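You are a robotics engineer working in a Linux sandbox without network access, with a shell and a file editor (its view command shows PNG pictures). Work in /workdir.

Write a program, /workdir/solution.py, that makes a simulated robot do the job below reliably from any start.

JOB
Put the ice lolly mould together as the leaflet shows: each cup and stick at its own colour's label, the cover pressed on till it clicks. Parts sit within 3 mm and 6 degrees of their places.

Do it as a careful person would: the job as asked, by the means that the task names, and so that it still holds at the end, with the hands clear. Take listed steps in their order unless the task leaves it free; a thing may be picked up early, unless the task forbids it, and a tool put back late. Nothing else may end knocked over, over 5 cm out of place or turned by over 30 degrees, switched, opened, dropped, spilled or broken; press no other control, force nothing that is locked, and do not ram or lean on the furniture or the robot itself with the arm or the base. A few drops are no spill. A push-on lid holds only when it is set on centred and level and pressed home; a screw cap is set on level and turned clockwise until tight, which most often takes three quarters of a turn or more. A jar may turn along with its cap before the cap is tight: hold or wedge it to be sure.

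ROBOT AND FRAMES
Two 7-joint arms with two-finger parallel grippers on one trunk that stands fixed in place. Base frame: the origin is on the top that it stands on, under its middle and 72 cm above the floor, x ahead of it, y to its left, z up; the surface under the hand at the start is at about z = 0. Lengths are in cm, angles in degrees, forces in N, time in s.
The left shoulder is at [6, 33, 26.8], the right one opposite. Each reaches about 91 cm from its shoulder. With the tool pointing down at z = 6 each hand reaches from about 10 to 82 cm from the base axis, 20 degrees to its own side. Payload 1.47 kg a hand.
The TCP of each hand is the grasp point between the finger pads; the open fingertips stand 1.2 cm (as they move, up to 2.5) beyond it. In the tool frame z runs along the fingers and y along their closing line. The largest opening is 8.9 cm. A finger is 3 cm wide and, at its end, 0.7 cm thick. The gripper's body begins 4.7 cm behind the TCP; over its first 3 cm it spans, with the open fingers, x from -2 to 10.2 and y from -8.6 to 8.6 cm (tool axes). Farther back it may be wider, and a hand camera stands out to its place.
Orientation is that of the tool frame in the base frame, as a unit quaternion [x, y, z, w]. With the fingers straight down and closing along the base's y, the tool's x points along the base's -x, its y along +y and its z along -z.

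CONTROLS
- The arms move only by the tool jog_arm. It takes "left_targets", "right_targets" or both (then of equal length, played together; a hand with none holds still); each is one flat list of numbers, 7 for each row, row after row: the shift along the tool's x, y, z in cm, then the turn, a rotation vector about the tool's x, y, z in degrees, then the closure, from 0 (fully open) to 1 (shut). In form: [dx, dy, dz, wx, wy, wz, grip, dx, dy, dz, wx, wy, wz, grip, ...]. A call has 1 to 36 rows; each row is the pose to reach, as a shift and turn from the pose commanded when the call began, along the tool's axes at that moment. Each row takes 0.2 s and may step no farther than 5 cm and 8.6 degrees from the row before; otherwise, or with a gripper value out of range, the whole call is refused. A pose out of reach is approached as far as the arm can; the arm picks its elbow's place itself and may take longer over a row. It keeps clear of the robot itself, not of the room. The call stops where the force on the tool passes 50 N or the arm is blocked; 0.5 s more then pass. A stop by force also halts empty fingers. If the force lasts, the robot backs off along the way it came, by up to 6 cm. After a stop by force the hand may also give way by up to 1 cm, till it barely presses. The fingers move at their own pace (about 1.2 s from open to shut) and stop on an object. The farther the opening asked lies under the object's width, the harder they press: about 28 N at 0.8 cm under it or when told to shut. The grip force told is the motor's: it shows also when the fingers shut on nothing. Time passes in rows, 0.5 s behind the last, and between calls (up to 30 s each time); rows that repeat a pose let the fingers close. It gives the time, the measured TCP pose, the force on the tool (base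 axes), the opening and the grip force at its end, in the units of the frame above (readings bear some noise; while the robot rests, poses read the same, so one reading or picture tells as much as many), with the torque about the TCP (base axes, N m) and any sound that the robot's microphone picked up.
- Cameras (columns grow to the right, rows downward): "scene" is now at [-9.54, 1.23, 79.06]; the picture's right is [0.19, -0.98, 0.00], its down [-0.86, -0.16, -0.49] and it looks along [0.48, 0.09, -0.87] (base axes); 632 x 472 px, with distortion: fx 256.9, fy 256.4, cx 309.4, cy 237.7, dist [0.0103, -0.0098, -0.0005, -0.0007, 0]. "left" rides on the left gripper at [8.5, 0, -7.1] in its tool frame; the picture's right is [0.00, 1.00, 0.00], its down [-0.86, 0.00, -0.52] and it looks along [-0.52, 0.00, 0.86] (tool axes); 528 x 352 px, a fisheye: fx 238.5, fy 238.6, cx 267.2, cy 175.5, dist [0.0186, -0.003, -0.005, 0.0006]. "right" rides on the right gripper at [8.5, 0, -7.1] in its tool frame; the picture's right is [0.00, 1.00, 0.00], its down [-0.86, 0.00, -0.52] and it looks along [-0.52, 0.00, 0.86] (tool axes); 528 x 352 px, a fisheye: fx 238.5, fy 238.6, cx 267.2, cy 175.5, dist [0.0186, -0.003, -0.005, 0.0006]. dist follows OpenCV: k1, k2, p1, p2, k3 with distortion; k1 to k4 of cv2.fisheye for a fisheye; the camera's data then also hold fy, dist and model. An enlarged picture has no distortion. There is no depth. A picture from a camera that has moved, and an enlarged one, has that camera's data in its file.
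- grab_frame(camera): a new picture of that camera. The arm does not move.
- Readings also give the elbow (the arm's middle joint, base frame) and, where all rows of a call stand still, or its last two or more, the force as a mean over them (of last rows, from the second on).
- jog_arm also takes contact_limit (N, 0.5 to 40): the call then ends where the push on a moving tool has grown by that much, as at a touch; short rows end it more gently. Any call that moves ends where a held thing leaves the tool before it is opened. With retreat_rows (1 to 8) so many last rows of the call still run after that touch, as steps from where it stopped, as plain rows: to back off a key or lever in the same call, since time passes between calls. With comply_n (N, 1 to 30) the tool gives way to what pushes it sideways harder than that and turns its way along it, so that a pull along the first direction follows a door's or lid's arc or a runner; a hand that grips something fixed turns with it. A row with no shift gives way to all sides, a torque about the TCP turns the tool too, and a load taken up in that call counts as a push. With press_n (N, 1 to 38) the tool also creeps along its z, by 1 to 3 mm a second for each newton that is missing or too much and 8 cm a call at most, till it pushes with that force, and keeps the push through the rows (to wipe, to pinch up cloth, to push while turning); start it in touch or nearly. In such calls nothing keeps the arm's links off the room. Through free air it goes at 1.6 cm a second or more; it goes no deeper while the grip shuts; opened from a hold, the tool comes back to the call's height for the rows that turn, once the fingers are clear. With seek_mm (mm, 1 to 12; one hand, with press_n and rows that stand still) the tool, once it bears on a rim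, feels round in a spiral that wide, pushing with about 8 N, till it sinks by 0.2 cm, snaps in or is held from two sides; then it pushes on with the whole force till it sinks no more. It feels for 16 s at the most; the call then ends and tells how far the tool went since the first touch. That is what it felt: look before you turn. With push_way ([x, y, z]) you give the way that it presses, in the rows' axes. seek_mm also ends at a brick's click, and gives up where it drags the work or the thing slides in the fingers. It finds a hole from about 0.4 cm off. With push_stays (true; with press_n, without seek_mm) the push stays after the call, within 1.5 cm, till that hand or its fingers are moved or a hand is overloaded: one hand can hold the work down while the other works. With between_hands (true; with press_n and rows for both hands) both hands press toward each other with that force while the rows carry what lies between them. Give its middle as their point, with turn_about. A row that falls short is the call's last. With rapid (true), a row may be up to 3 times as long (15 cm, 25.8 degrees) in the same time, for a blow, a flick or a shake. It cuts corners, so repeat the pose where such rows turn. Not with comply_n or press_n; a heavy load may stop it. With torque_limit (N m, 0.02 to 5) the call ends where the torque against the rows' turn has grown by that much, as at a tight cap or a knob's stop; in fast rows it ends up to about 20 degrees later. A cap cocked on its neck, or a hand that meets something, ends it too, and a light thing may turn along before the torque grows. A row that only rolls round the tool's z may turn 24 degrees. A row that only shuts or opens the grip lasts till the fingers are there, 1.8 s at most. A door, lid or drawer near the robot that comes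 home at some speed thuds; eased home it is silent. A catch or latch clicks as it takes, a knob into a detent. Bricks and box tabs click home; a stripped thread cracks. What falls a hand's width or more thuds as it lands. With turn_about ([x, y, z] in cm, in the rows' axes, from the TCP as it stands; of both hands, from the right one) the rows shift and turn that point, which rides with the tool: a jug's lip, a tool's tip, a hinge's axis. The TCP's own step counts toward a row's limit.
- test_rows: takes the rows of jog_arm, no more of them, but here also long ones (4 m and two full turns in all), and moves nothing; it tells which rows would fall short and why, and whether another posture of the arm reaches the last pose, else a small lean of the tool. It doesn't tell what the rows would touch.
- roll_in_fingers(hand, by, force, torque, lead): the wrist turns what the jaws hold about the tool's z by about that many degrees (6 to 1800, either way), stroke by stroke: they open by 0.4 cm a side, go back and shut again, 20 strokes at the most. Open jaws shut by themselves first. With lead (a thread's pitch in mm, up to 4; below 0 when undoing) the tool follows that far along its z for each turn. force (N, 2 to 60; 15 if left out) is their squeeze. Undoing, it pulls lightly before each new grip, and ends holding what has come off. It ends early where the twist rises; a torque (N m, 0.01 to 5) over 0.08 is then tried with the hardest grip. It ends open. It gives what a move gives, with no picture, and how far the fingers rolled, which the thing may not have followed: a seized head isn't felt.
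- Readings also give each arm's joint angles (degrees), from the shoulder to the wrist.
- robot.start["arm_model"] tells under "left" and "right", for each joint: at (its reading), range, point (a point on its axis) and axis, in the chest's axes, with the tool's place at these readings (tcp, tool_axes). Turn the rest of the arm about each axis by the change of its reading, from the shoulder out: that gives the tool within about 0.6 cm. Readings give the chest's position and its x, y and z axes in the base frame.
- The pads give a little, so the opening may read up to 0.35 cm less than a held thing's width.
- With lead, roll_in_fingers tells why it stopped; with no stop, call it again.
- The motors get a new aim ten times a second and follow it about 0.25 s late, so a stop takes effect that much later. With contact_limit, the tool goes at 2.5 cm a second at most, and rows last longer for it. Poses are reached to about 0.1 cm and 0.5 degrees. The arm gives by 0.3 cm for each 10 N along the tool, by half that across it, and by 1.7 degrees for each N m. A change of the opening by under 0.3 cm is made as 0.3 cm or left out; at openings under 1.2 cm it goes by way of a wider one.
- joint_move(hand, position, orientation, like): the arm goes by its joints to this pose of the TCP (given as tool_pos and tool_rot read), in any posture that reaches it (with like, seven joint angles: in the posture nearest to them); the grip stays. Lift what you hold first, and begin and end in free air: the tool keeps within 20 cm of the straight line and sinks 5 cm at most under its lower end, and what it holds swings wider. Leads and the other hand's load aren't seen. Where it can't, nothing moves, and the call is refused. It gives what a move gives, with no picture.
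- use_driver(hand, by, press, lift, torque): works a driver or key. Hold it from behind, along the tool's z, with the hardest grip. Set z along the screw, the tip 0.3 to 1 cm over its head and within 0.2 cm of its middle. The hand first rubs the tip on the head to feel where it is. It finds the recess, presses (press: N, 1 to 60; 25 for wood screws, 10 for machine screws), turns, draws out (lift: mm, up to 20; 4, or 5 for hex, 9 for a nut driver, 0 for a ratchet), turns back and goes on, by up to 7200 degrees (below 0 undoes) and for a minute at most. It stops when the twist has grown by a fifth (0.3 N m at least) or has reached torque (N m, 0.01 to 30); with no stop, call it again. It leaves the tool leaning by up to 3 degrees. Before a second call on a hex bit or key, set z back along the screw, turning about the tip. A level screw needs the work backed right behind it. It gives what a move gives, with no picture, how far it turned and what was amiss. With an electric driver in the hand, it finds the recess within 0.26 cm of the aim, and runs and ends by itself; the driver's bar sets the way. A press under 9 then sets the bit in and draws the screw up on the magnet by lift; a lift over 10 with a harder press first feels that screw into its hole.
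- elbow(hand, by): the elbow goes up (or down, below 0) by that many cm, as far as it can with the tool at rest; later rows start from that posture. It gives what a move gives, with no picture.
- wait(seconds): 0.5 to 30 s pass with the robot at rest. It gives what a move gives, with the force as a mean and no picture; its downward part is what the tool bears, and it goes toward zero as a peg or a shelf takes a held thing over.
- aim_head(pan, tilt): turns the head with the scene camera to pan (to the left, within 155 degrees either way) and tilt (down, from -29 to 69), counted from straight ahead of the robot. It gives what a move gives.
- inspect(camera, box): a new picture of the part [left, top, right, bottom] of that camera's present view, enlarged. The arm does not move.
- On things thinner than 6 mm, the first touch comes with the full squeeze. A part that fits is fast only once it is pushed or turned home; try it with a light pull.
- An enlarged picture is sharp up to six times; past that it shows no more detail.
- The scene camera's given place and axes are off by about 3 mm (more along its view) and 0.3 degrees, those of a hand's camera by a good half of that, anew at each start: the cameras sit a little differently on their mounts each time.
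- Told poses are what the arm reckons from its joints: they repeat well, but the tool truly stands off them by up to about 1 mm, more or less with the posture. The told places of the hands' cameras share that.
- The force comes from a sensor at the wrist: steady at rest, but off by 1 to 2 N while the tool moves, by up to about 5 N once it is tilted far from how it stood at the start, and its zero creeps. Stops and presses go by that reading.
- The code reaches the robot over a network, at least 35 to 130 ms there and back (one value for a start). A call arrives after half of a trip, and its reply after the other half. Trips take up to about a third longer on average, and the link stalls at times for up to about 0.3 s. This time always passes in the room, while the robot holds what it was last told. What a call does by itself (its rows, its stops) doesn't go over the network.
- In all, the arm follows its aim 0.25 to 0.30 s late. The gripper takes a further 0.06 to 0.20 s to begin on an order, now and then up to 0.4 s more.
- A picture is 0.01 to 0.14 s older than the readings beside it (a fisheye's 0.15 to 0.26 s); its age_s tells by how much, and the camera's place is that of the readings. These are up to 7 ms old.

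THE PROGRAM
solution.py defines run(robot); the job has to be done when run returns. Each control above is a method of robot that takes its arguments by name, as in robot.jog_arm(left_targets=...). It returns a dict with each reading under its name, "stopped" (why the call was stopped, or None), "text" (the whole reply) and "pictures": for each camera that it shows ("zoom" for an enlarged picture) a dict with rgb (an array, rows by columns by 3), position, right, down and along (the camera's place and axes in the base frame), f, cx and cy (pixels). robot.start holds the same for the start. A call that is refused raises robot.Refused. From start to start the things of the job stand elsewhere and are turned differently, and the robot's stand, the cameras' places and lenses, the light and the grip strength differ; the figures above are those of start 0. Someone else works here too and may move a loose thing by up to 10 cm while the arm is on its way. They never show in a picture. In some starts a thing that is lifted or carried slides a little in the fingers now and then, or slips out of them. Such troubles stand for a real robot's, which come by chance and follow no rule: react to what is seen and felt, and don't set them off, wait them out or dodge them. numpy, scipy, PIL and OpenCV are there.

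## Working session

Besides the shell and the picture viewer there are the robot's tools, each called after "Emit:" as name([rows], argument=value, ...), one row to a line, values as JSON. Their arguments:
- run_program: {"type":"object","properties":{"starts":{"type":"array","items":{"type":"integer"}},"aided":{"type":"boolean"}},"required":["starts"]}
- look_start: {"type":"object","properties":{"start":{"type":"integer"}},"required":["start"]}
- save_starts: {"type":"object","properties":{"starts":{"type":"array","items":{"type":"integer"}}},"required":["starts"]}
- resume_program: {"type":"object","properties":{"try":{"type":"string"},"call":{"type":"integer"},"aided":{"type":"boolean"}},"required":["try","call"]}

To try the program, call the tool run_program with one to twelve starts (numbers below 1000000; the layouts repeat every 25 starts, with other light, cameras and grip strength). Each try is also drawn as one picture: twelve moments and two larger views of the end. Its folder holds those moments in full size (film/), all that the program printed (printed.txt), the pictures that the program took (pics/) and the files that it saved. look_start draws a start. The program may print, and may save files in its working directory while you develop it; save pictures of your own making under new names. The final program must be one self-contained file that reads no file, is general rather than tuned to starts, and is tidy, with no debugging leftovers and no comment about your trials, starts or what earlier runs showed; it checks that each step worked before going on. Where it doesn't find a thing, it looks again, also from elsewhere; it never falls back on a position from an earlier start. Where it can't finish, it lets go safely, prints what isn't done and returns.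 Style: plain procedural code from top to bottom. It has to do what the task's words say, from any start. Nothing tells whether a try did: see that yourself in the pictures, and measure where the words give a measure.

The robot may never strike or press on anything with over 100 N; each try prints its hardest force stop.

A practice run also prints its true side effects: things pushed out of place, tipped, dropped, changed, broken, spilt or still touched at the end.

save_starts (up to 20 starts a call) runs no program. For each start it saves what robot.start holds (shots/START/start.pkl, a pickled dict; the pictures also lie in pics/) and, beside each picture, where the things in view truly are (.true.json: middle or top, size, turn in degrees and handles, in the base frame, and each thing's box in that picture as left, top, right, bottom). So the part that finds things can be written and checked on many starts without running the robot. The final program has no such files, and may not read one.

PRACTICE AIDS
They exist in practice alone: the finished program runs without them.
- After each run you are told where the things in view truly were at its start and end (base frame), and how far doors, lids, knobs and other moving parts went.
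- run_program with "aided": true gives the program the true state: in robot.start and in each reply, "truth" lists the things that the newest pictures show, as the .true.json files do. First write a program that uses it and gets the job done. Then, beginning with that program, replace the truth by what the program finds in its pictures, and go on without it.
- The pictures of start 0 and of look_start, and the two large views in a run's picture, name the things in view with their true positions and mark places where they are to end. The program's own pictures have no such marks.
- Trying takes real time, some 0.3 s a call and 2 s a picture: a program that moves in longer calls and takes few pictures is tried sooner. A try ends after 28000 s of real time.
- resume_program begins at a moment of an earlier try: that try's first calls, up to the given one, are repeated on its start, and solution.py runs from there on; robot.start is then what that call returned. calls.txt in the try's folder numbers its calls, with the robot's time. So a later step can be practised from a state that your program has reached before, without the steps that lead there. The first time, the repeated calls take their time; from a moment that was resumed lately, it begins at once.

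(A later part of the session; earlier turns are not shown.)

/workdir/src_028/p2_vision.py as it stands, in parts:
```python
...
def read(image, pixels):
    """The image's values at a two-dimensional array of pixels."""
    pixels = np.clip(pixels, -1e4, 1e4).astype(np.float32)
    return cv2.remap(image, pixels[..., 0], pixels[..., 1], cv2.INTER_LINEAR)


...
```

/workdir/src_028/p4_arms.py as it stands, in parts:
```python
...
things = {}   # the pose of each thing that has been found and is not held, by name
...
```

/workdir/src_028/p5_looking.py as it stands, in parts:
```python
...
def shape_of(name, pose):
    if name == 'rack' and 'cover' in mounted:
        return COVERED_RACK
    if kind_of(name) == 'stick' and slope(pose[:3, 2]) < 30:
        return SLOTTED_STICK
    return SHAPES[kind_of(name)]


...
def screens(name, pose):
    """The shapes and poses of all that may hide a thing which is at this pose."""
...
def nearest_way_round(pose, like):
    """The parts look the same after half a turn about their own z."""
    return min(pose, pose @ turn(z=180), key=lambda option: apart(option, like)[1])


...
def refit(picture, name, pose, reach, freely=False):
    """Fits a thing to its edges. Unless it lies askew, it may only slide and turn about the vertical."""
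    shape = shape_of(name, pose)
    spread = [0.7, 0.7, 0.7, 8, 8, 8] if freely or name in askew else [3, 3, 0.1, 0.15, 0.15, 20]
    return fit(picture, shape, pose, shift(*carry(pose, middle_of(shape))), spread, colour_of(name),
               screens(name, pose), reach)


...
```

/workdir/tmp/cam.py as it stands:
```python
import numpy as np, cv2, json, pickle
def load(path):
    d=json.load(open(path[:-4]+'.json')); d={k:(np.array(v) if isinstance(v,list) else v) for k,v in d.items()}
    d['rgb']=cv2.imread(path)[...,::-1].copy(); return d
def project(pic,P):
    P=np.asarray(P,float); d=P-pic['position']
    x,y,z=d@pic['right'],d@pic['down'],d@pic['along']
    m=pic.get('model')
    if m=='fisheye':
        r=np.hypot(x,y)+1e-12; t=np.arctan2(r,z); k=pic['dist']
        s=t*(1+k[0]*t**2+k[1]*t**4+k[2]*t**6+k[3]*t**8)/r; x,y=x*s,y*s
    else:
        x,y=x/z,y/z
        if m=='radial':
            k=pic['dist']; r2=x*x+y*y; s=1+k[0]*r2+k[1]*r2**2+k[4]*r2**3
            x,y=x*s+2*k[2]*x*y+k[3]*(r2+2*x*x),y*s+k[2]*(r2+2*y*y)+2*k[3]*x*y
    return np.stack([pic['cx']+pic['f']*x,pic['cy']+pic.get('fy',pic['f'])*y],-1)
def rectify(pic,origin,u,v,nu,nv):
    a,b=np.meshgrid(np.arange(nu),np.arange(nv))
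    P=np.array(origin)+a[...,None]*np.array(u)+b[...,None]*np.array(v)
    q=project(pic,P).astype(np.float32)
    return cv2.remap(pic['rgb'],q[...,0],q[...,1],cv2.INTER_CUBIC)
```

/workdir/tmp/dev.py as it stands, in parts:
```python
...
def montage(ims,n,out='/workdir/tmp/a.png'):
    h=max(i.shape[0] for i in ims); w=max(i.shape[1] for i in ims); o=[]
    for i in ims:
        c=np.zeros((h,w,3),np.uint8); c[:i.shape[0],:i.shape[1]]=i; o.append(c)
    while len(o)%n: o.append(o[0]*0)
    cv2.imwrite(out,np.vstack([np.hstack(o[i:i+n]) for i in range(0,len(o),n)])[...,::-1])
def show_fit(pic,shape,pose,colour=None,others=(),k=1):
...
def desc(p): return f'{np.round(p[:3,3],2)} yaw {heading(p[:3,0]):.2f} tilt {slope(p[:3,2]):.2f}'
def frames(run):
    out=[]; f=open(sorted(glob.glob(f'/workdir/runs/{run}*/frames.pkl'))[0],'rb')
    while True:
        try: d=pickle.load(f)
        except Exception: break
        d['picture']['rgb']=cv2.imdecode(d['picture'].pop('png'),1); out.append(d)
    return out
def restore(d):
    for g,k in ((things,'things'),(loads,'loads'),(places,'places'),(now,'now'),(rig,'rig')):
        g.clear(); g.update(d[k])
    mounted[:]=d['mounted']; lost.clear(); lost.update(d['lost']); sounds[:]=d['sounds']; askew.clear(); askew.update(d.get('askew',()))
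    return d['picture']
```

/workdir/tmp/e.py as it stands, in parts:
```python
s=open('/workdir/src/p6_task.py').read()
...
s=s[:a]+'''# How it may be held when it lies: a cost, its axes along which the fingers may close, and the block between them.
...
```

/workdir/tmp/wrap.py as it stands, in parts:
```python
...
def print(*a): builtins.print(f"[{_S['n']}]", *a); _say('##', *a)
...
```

```bash
cd /workdir && n=$(grep -n '## Trying' runs/028_start316/log.txt | head -1 | cut -d: -f1); grep -n '##' runs/028_start316/log.txt; n=$(grep -n 'short of' runs/028_start316/log.txt | head -1 | cut -d: -f1); sed -n "$((n-22)),$((n+22))p" runs/028_start316/log.txt | cut -c1-220
```

```text
187:## Trying again: the orange cup stopped 6.1 cm short of its place.
315:## Trying again: the purple stick has slipped out of the fingers.
372:## Trying again: the purple stick has to be gripped anew to pass it on.
419:## Trying again: the purple stick has slipped out of the fingers.
615:## mounted 9 pictures 83 real 752 sim 572.1
      refit orange cup (38.64 50.64 -0.02 yaw 43.1 tilt 0.1) share 0.99 moved 0.14 0.1 err 0.05 0.24 -0.02 ang 0.1 truetilt 0
      refit orange cup (38.64 50.64 -0.02 yaw 43.1 tilt 0.1) share 0.99 moved 0.14 0.1 err 0.05 0.24 -0.02 ang 0.1 truetilt 0
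82 t144 jog_arm left (38.62 50.59 13.17 yaw 43.0 tilt 179.8) w 7.43 F [0.0, 0.4, 0.0] q [-25, -11, -4, 146, -1, 45, 15]   
83 t147 jog_arm left (38.68 50.64 8.67 yaw 43.0 tilt 179.8) w 7.43 F [-0.2, 0.3, 0.2] q [-24, -4, -4, 148, 0, 36, 15] guarded  
84 t148 jog_arm left (38.68 50.64 8.66 yaw 43.0 tilt 179.8) w 5.47 F [-0.2, 0.3, 0.5] q [-24, -4, -4, 148, 0, 36, 15]   
85 t151 jog_arm left (38.67 50.64 23.17 yaw 43.0 tilt 179.8) w 5.47 F [-0.1, -0.1, -0.5] q [-24, -19, -4, 136, -1, 63, 16]   
--- put_in left
86 t153 joint_move left (43.59 28.13 23.16 yaw -15.9 tilt 179.9) w 5.47 F [-0.3, 0.2, -0.2] q [10, -17, -2, 134, -1, 63, -8] dq 1  
87 t154 joint_move left (34.34 6.62 23.19 yaw -74.7 tilt 180.0) w 5.47 F [0.0, 0.2, -0.1] q [44, -16, -1, 133, 0, 63, -32] dq 1  
--- check_grip left left
88 picture #27 left zoom f 732
      fit orange (34.55 6.75 14.50 yaw -74.8 tilt 0.2) share 0.63 step [-0.07  0.24 -0.02] [ 0.   0.2 -0.1] err 0.25 0.05 0.20 ang 1.8 truetilt 2
      fit orange (34.50 6.80 14.33 yaw -74.8 tilt 1.3) share 0.95 step [-0.06 -0.04 -0.17] [ 0.1 -1.4  0. ] err 0.16 0.20 0.03 ang 3.3 truetilt 2
89 picture #28 left wide f 238
      locate rack (43.15 9.14 -0.03 yaw -74.9 tilt 0.0) share 0.85 err 0.15 0.14 -0.03 ang 0.1 truetilt 0 2.1s
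90 t158 jog_arm left (44.89 2.07 23.35 yaw -74.7 tilt 178.7) w 5.47 F [-0.2, 0.0, -0.2] q [42, 6, -3, 109, 0, 66, -36]   
91 t161 jog_arm left (44.86 2.14 17.81 yaw -74.7 tilt 178.7) w 5.47 F [-0.4, 0.1, 0.0] q [41, 9, -3, 115, 0, 58, -36] guarded  
92 picture #29 left zoom f 506
      refit rack (43.12 9.14 0.08 yaw -74.8 tilt 0.1) share 0.86 moved 0.12 0.1 err 0.12 0.14 0.08 ang 0.2 truetilt 0
      refit rack (43.12 9.14 0.08 yaw -74.8 tilt 0.1) share 0.87 moved 0.11 0.1 err 0.12 0.14 0.08 ang 0.2 truetilt 0
93 t162 jog_arm left (44.87 2.13 17.84 yaw -74.7 tilt 178.7) w 5.47 F [-0.4, 0.0, 0.1] q [41, 9, -3, 115, 0, 58, -36]   
94 t164 jog_arm left (44.83 2.13 15.78 yaw -74.7 tilt 178.7) w 5.47 F [-0.2, 0.4, -0.3] q [41, 10, -2, 116, 0, 55, -36] guarded stopped in row 9 (left hand): the force on the tool changed by as much 
## Trying again: the orange cup stopped 6.1 cm short of its place.
95 t166 jog_arm left (44.80 2.10 23.36 yaw -74.7 tilt 178.7) w 5.47 F [0.4, 0.0, -0.4] q [41, 6, -2, 109, -1, 66, -36]   
--- mount orange cup
--- put_in left
96 t168 joint_move left (51.69 11.03 23.37 yaw -74.7 tilt 178.7) w 5.47 F [-0.1, -0.2, 0.2] q [33, 8, -7, 107, 0, 67, -49] dq 0  
--- check_grip left left
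97 picture #30 left zoom f 753
      fit orange (51.81 11.18 14.34 yaw -74.7 tilt 1.1) share 0.85 step [ 0.23 -0.03 -0.17] [-0.1 -1.2  0.1] err 0.09 0.17 0.04 ang 3.1 truetilt 2
      fit orange (51.81 11.18 14.28 yaw -74.7 tilt 1.7) share 0.98 step [-0.01  0.   -0.06] [ 0.1 -0.6 -0. ] err 0.07 0.22 -0.02 ang 3.7 truetilt 2
98 picture #31 left wide f 238
      locate rack (43.22 9.12 0.06 yaw -74.9 tilt 0.1) share 0.94 err 0.22 0.12 0.06 ang 0.1 truetilt 0 1.0s
99 t172 jog_arm left (45.02 2.08 23.54 yaw -75.1 tilt 177.1) w 5.47 F [-0.2, 0.0, -0.2] q [40, 7, -1, 107, -2, 69, -35]   
100 t175 jog_arm left (44.96 2.06 18.03 yaw -75.1 tilt 177.1) w 5.47 F [0.0, 0.1, 0.0] q [39, 10, 0, 113, -2, 60, -35] guarded  
101 picture #32 left zoom f 508
      refit rack (43.16 9.06 0.09 yaw -74.7 tilt 0.2) share 0.90 moved 0.09 0.2 err 0.16 0.06 0.09 ang 0.3 truetilt 0
      refit rack (43.16 9.07 0.09 yaw -74.7 tilt 0.2) share 0.90 moved 0.09 0.2 err 0.16 0.07 0.09 ang 0.3 truetilt 0
102 t176 jog_arm left (44.98 1.89 18.09 yaw -74.5 tilt 176.7) w 5.47 F [-0.3, -0.1, 0.2] q [40, 10, 0, 112, -2, 61, -34]   
103 t183 jog_arm left (45.00 1.95 9.88 yaw -74.5 tilt 176.6) w 5.47 F [-0.1, 0.1, 0.5] q [39, 17, 0, 118, -3, 48, -34] guarded stopped in row 28 (left hand): the force on the tool changed by as muc 
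104 t184 jog_arm left (45.00 1.95 9.88 yaw -74.5 tilt 176.6) w 7.43 F [-0.3, 0.1, 0.3] q [39, 17, 0, 117, -3, 48, -34]   
105 t185 jog_arm left (44.92 2.00 16.22 yaw -74.5 tilt 176.7) w 7.43 F [-0.4, 0.0, 0.2] q [39, 11, 1, 114, -2, 58, -34]   
106 picture #33 left zoom f 318
--- check_place orange cup
      refit rack (43.09 9.12 0.03 yaw -74.7 tilt 0.2) share 0.96 moved 0.10 0.0 err 0.09 0.22 0.03 ang 0.3 truetilt 0
```

```bash
cd /workdir && export OMP_NUM_THREADS=1; cat > tmp/v9.py <<'E'
exec(open('tmp/dev.py').read())
ims=[]
for a in sys.argv[1:]:
    run,n=a.split(':'); n=int(n)
    d=[d for d in frames(run) if d['n']==n][0]; p=restore(d)
    t=d['truth']['rack']; print(a,'known',desc(things['rack']),'truth',desc(t))
    for nm,g in (('known',things['rack']),('truth',nearest_way_round(t,things['rack']))):
        a,b=refit(p,'rack',g,0.5); print('   from',nm,desc(a),round(b,2))
    im=show_fit(p,shape_of('rack',t),t,None,screens('rack',t),1)
    ims.append(cv2.resize(im,None,fx=640/im.shape[1],fy=640/im.shape[1],interpolation=cv2.INTER_AREA))
montage(ims,3)
E
python tmp/v9.py 028_start319:217 028_start319:220 028_start319:241 028_start309:122 028_start311:112 028_start300:109; grep -n 'rack' runs/028_start319/log.txt | sed -n '20,50p' | cut -c1-160
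```

```text
028_start319:217 known [ 3.965e+01 -4.500e+00 -3.000e-02] yaw -93.09 tilt 0.11 truth [39.2 -4.4  0. ] yaw 87.00 tilt 0.00
   from known [ 3.929e+01 -4.520e+00 -2.000e-02] yaw -93.90 tilt 0.15 0.6
   from truth [ 3.948e+01 -4.520e+00 -1.000e-02] yaw -93.26 tilt 0.02 0.77
028_start319:220 known [ 3.916e+01 -1.101e+01 -1.000e-02] yaw -93.08 tilt 0.01 truth [39.2 -4.4  0. ] yaw 87.00 tilt 0.00
   from known [ 39.16 -10.87  -0.  ] yaw -93.34 tilt 0.01 0.71
   from truth [ 3.955e+01 -4.450e+00 -2.000e-02] yaw -93.30 tilt 0.01 0.82
028_start319:241 known [ 3.899e+01 -1.087e+01  2.000e-02] yaw -93.19 tilt 0.02 truth [39.4 -4.6  0. ] yaw 87.00 tilt 0.00
   from known [ 39.03 -10.72  -0.  ] yaw -91.79 tilt 0.02 0.84
   from truth [ 3.978e+01 -2.070e+00  1.000e-02] yaw -92.75 tilt 0.00 0.98
028_start309:122 known [ 4.133e+01 -3.610e+00 -1.000e-02] yaw -88.06 tilt 0.32 truth [41.5 -3.8  0. ] yaw -88.00 tilt 0.00
   from known [41.62 -5.73  0.  ] yaw -87.96 tilt 0.33 0.9
   from truth [41.55 -3.56  0.12] yaw -88.24 tilt 0.01 0.97
028_start311:112 known [ 4.465e+01  1.039e+01 -1.000e-02] yaw -57.50 tilt 0.12 truth [42.2 14.7  0. ] yaw 123.00 tilt 0.00
   from known [ 4.498e+01  1.044e+01 -2.000e-02] yaw -58.20 tilt 0.13 0.62
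   from truth [41.95 14.55 -0.  ] yaw -57.16 tilt 0.03 0.8
028_start300:109 known [40.43  9.51  0.12] yaw -14.75 tilt 0.11 truth [39.9  9.3  0. ] yaw -15.00 tilt 0.00
   from known [40.59  9.5   0.19] yaw -14.83 tilt 0.13 0.62
   from truth [3.983e+01 9.550e+00 3.000e-02] yaw -14.40 tilt 0.02 0.77
252:      locate rack (39.33 -4.26 -0.00 yaw -93.2 tilt 0.0) share 0.87 err 0.13 0.14 -0.00 ang 0.2 truetilt 0 2.7s
270:      locate rack (39.50 -4.48 -0.01 yaw -93.1 tilt 0.1) share 0.82 err 0.30 -0.08 -0.01 ang 0.2 truetilt 0 0.9s
271:      locate rack (39.51 -4.48 -0.00 yaw -93.2 tilt 0.1) share 0.82 err 0.31 -0.08 -0.00 ang 0.2 truetilt 0 2.6s
272:      locate rack (39.51 -4.47 -0.01 yaw -93.3 tilt 0.1) share 0.84 err 0.31 -0.07 -0.01 ang 0.3 truetilt 0 2.2s
299:      locate rack (39.41 -4.41 -0.01 yaw -93.3 tilt 0.1) share 0.95 err 0.21 -0.01 -0.01 ang 0.3 truetilt 0 1.1s
336:      locate rack (39.32 -4.47 -0.07 yaw -93.1 tilt 0.1) share 0.88 err 0.12 -0.07 -0.07 ang 0.1 truetilt 0 3.3s
340:      refit rack (39.33 -4.49 -0.01 yaw -92.9 tilt 0.1) share 0.94 moved 0.06 0.2 err 0.13 -0.09 -0.01 ang 0.1 truetilt 0
341:      refit rack (39.33 -4.49 -0.01 yaw -92.9 tilt 0.1) share 0.94 moved 0.06 0.2 err 0.13 -0.09 -0.01 ang 0.1 truetilt 0
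348:      refit rack (39.31 -4.53 -0.11 yaw -93.0 tilt 0.1) share 0.96 moved 0.11 0.1 err 0.11 -0.13 -0.11 ang 0.1 truetilt 0
373:      locate rack (39.29 -4.38 -0.12 yaw -93.1 tilt 0.1) share 0.93 err 0.09 0.02 -0.12 ang 0.2 truetilt 0 1.7s
377:      refit rack (39.27 -4.38 -0.03 yaw -93.1 tilt 0.1) share 1.00 moved 0.09 0.1 err 0.07 0.02 -0.03 ang 0.1 truetilt 0
378:      refit rack (39.27 -4.38 -0.03 yaw -93.1 tilt 0.1) share 1.00 moved 0.09 0.1 err 0.07 0.02 -0.03 ang 0.1 truetilt 0
385:      refit rack (39.25 -4.31 -0.04 yaw -93.0 tilt 0.1) share 1.00 moved 0.07 0.1 err 0.05 0.09 -0.04 ang 0.1 truetilt 0
413:      locate rack (39.70 -4.55 -0.05 yaw -93.3 tilt 0.1) share 0.86 err 0.50 -0.15 -0.05 ang 0.3 truetilt 0 1.2s
414:      locate rack (39.66 -4.52 -0.03 yaw -93.0 tilt 0.1) share 0.86 err 0.46 -0.12 -0.03 ang 0.1 truetilt 0 0.9s
415:      locate rack (39.65 -4.50 -0.03 yaw -93.1 tilt 0.1) share 0.88 err 0.45 -0.10 -0.03 ang 0.1 truetilt 0 1.5s
453:      locate rack (39.16 -11.01 -0.01 yaw -93.1 tilt 0.0) share 0.66 err -0.04 -6.61 -0.01 ang 0.1 truetilt 0 1.0s
454:## Trying again: the rack has been moved.
463:      locate rack (39.16 -10.86 -0.00 yaw -93.4 tilt 0.0) share 0.71 err -0.04 -6.46 -0.00 ang 0.4 truetilt 0 0.9s
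465:      refit rack (38.99 -10.87 0.02 yaw -93.2 tilt 0.0) share 0.57 moved 0.16 0.2 err -0.21 -6.47 0.02 ang 0.2 truetilt 0
466:      refit rack (39.00 -10.87 0.02 yaw -93.1 tilt 0.0) share 0.56 moved 0.16 0.3 err -0.20 -6.47 0.02 ang 0.1 truetilt 0
489:      refit rack (39.03 -10.72 -0.00 yaw -91.8 tilt 0.0) share 0.84 moved 0.16 1.4 err -0.37 -6.12 -0.00 ang 1.2 truetilt 0
499:      locate rack (39.60 -4.81 0.05 yaw -93.7 tilt 0.0) share 0.86 err 0.20 -0.21 0.05 ang 0.7 truetilt 0 0.9s
518:      locate rack (39.14 -4.96 0.07 yaw -93.3 tilt 0.0) share 0.73 err -0.26 -0.36 0.07 ang 0.3 truetilt 0 1.1s
520:      refit rack (39.04 -5.11 0.12 yaw -93.5 tilt 0.0) share 0.59 moved 0.19 0.2 err -0.36 -0.51 0.12 ang 0.5 truetilt 0
521:      refit rack (39.02 -4.71 0.04 yaw -93.2 tilt 0.0) share 0.71 moved 0.28 0.1 err -0.38 -0.11 0.04 ang 0.2 truetilt 0
537:      refit rack (39.08 -4.96 0.14 yaw -93.3 tilt 0.0) share 0.98 moved 0.28 0.1 err 0.08 -0.36 0.14 ang 0.7 truetilt 0
568:      locate rack (39.20 -4.67 0.07 yaw -93.3 tilt 0.0) share 0.86 err 0.20 -0.07 0.07 ang 0.7 truetilt 0 1.0s
572:      refit rack (39.12 -4.58 -0.03 yaw -93.2 tilt 0.0) share 0.89 moved 0.16 0.1 err 0.12 0.02 -0.03 ang 0.8 truetilt 0
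573:      refit rack (39.12 -4.58 -0.03 yaw -93.2 tilt 0.0) share 0.89 moved 0.16 0.1 err 0.12 0.02 -0.03 ang 0.8 truetilt 0
580:      refit rack (39.07 -4.59 -0.06 yaw -93.2 tilt 0.1) share 0.93 moved 0.06 0.0 err 0.07 0.01 -0.06 ang 0.8 truetilt 0
```

View /workdir/tmp/a.png

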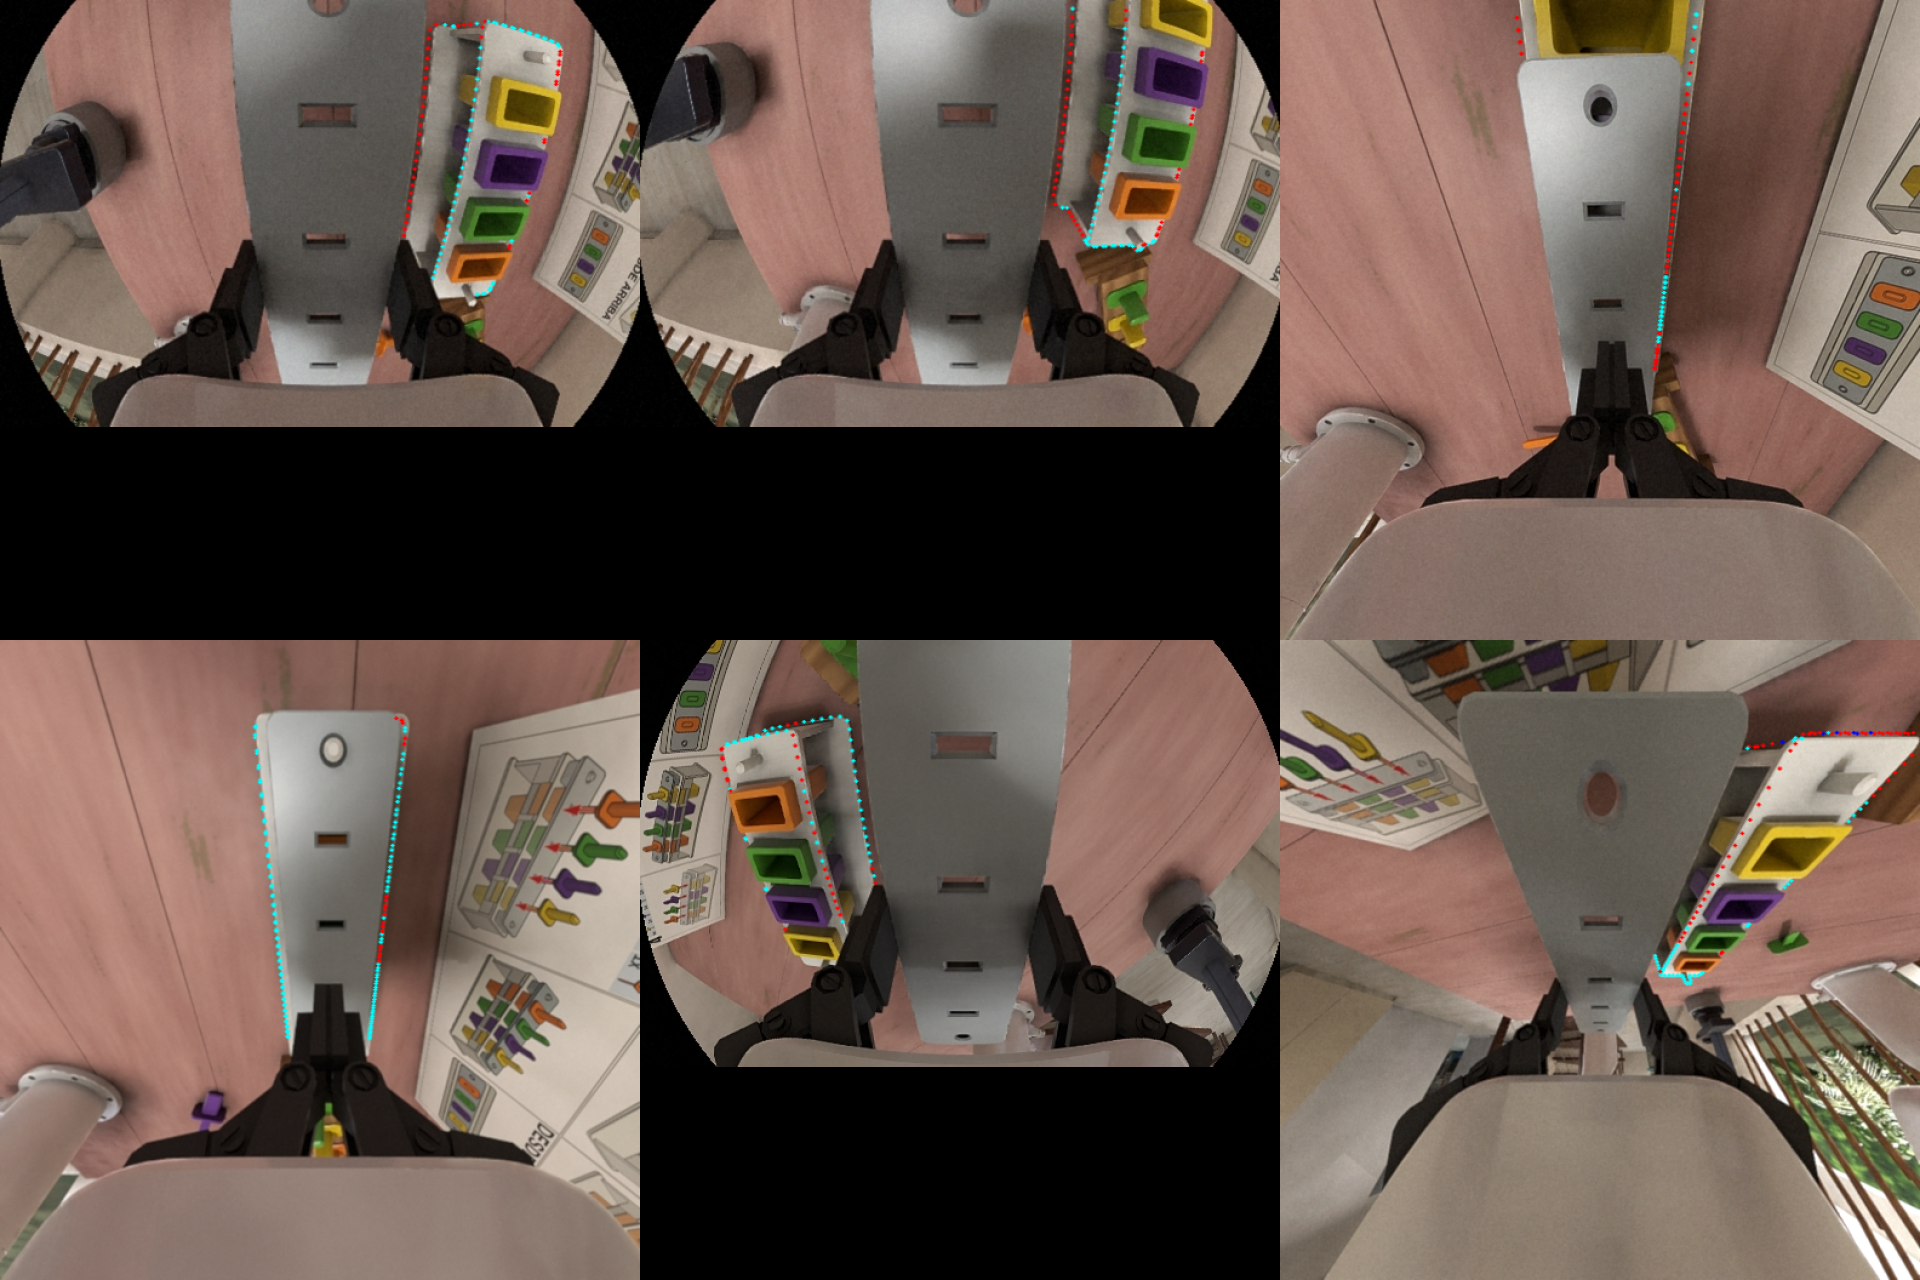

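```bash
cd /workdir && cat > tmp/st1.py <<'E'
import glob,re
for f in sorted(glob.glob('runs/0[12]*/log.txt')):
    L=open(f).read().splitlines()
    for i,l in enumerate(L):
        if l.startswith('--- press_cover'):
            zs=[]
            for m in L[i+1:i+16]:
                if m.startswith('---') or 'picture' in m: break
                g=re.search(r'\(([-\d.]+) ([-\d.]+) ([-\d.]+) yaw.*F \[.*?, .*?, (.*?)\]',m)
                if g: zs.append((float(g[3]),float(g[4]),'snap' in m,'guarded' in m))
            t=[z for z in zs if z[3]]; s=[z for z in zs if z[2]]
            print(f[5:17], 'touch',t[0][0] if t else None,'snap',s[0][:2] if s else None, 'maxF',max(z[1] for z in zs))
E
python tmp/st1.py | awk '{print}' | sort -k3,3n | awk 'NR<=6 || NR%8==0 || $3>11.65'; python tmp/st1.py | wc -l; python tmp/st1.py | sort -k8,8n | tail -8 
```

```text
024_start219 touch 11.04 snap None maxF 42.1
025_start206 touch 11.07 snap None maxF 23.6
024_start219 touch 11.1 snap None maxF 44.5
024_start219 touch 11.15 snap None maxF 34.6
025_start200 touch 11.45 snap (11.36, 12.8) maxF 12.8
026_start200 touch 11.45 snap (11.34, 12.3) maxF 12.3
028_start302 touch 11.47 snap (11.36, 10.4) maxF 10.4
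012_start8/l touch 11.49 snap (11.37, 11.3) maxF 11.3
026_start223 touch 11.49 snap (11.35, 12.4) maxF 12.4
028_start300 touch 11.5 snap (11.39, 12.7) maxF 12.7
016_start19/ touch 11.51 snap (11.39, 10.8) maxF 10.8
028_start313 touch 11.51 snap (11.41, 9.7) maxF 9.7
023_start158 touch 11.52 snap (11.41, 13.6) maxF 13.6
023_start181 touch 11.53 snap (11.39, 9.6) maxF 9.6
023_start139 touch 11.54 snap (11.4, 12.5) maxF 12.5
028_start306 touch 11.58 snap (11.46, 9.8) maxF 9.8
025_start200 touch 11.87 snap None maxF 17.0
025_start200 touch 11.98 snap None maxF 45.9
025_start200 touch 12.02 snap None maxF 47.0
025_start206 touch 12.12 snap None maxF 32.4
028_start319 touch 12.6 snap None maxF 38.8
87
028_start301 touch 11.49 snap (11.35, 13.3) maxF 13.3
028_start308 touch 11.48 snap (11.36, 13.3) maxF 13.3
024_start208 touch 11.5 snap (11.36, 13.5) maxF 13.5
015_start8/l touch 11.49 snap (11.38, 13.6) maxF 13.6
023_start158 touch 11.52 snap (11.41, 13.6) maxF 13.6
017_start43/ touch 11.53 snap (11.42, 13.9) maxF 13.9
015_start3/l touch 11.54 snap (11.41, 14.0) maxF 14.0
026_start206 touch 11.53 snap (11.4, 17.2) maxF 17.2
```

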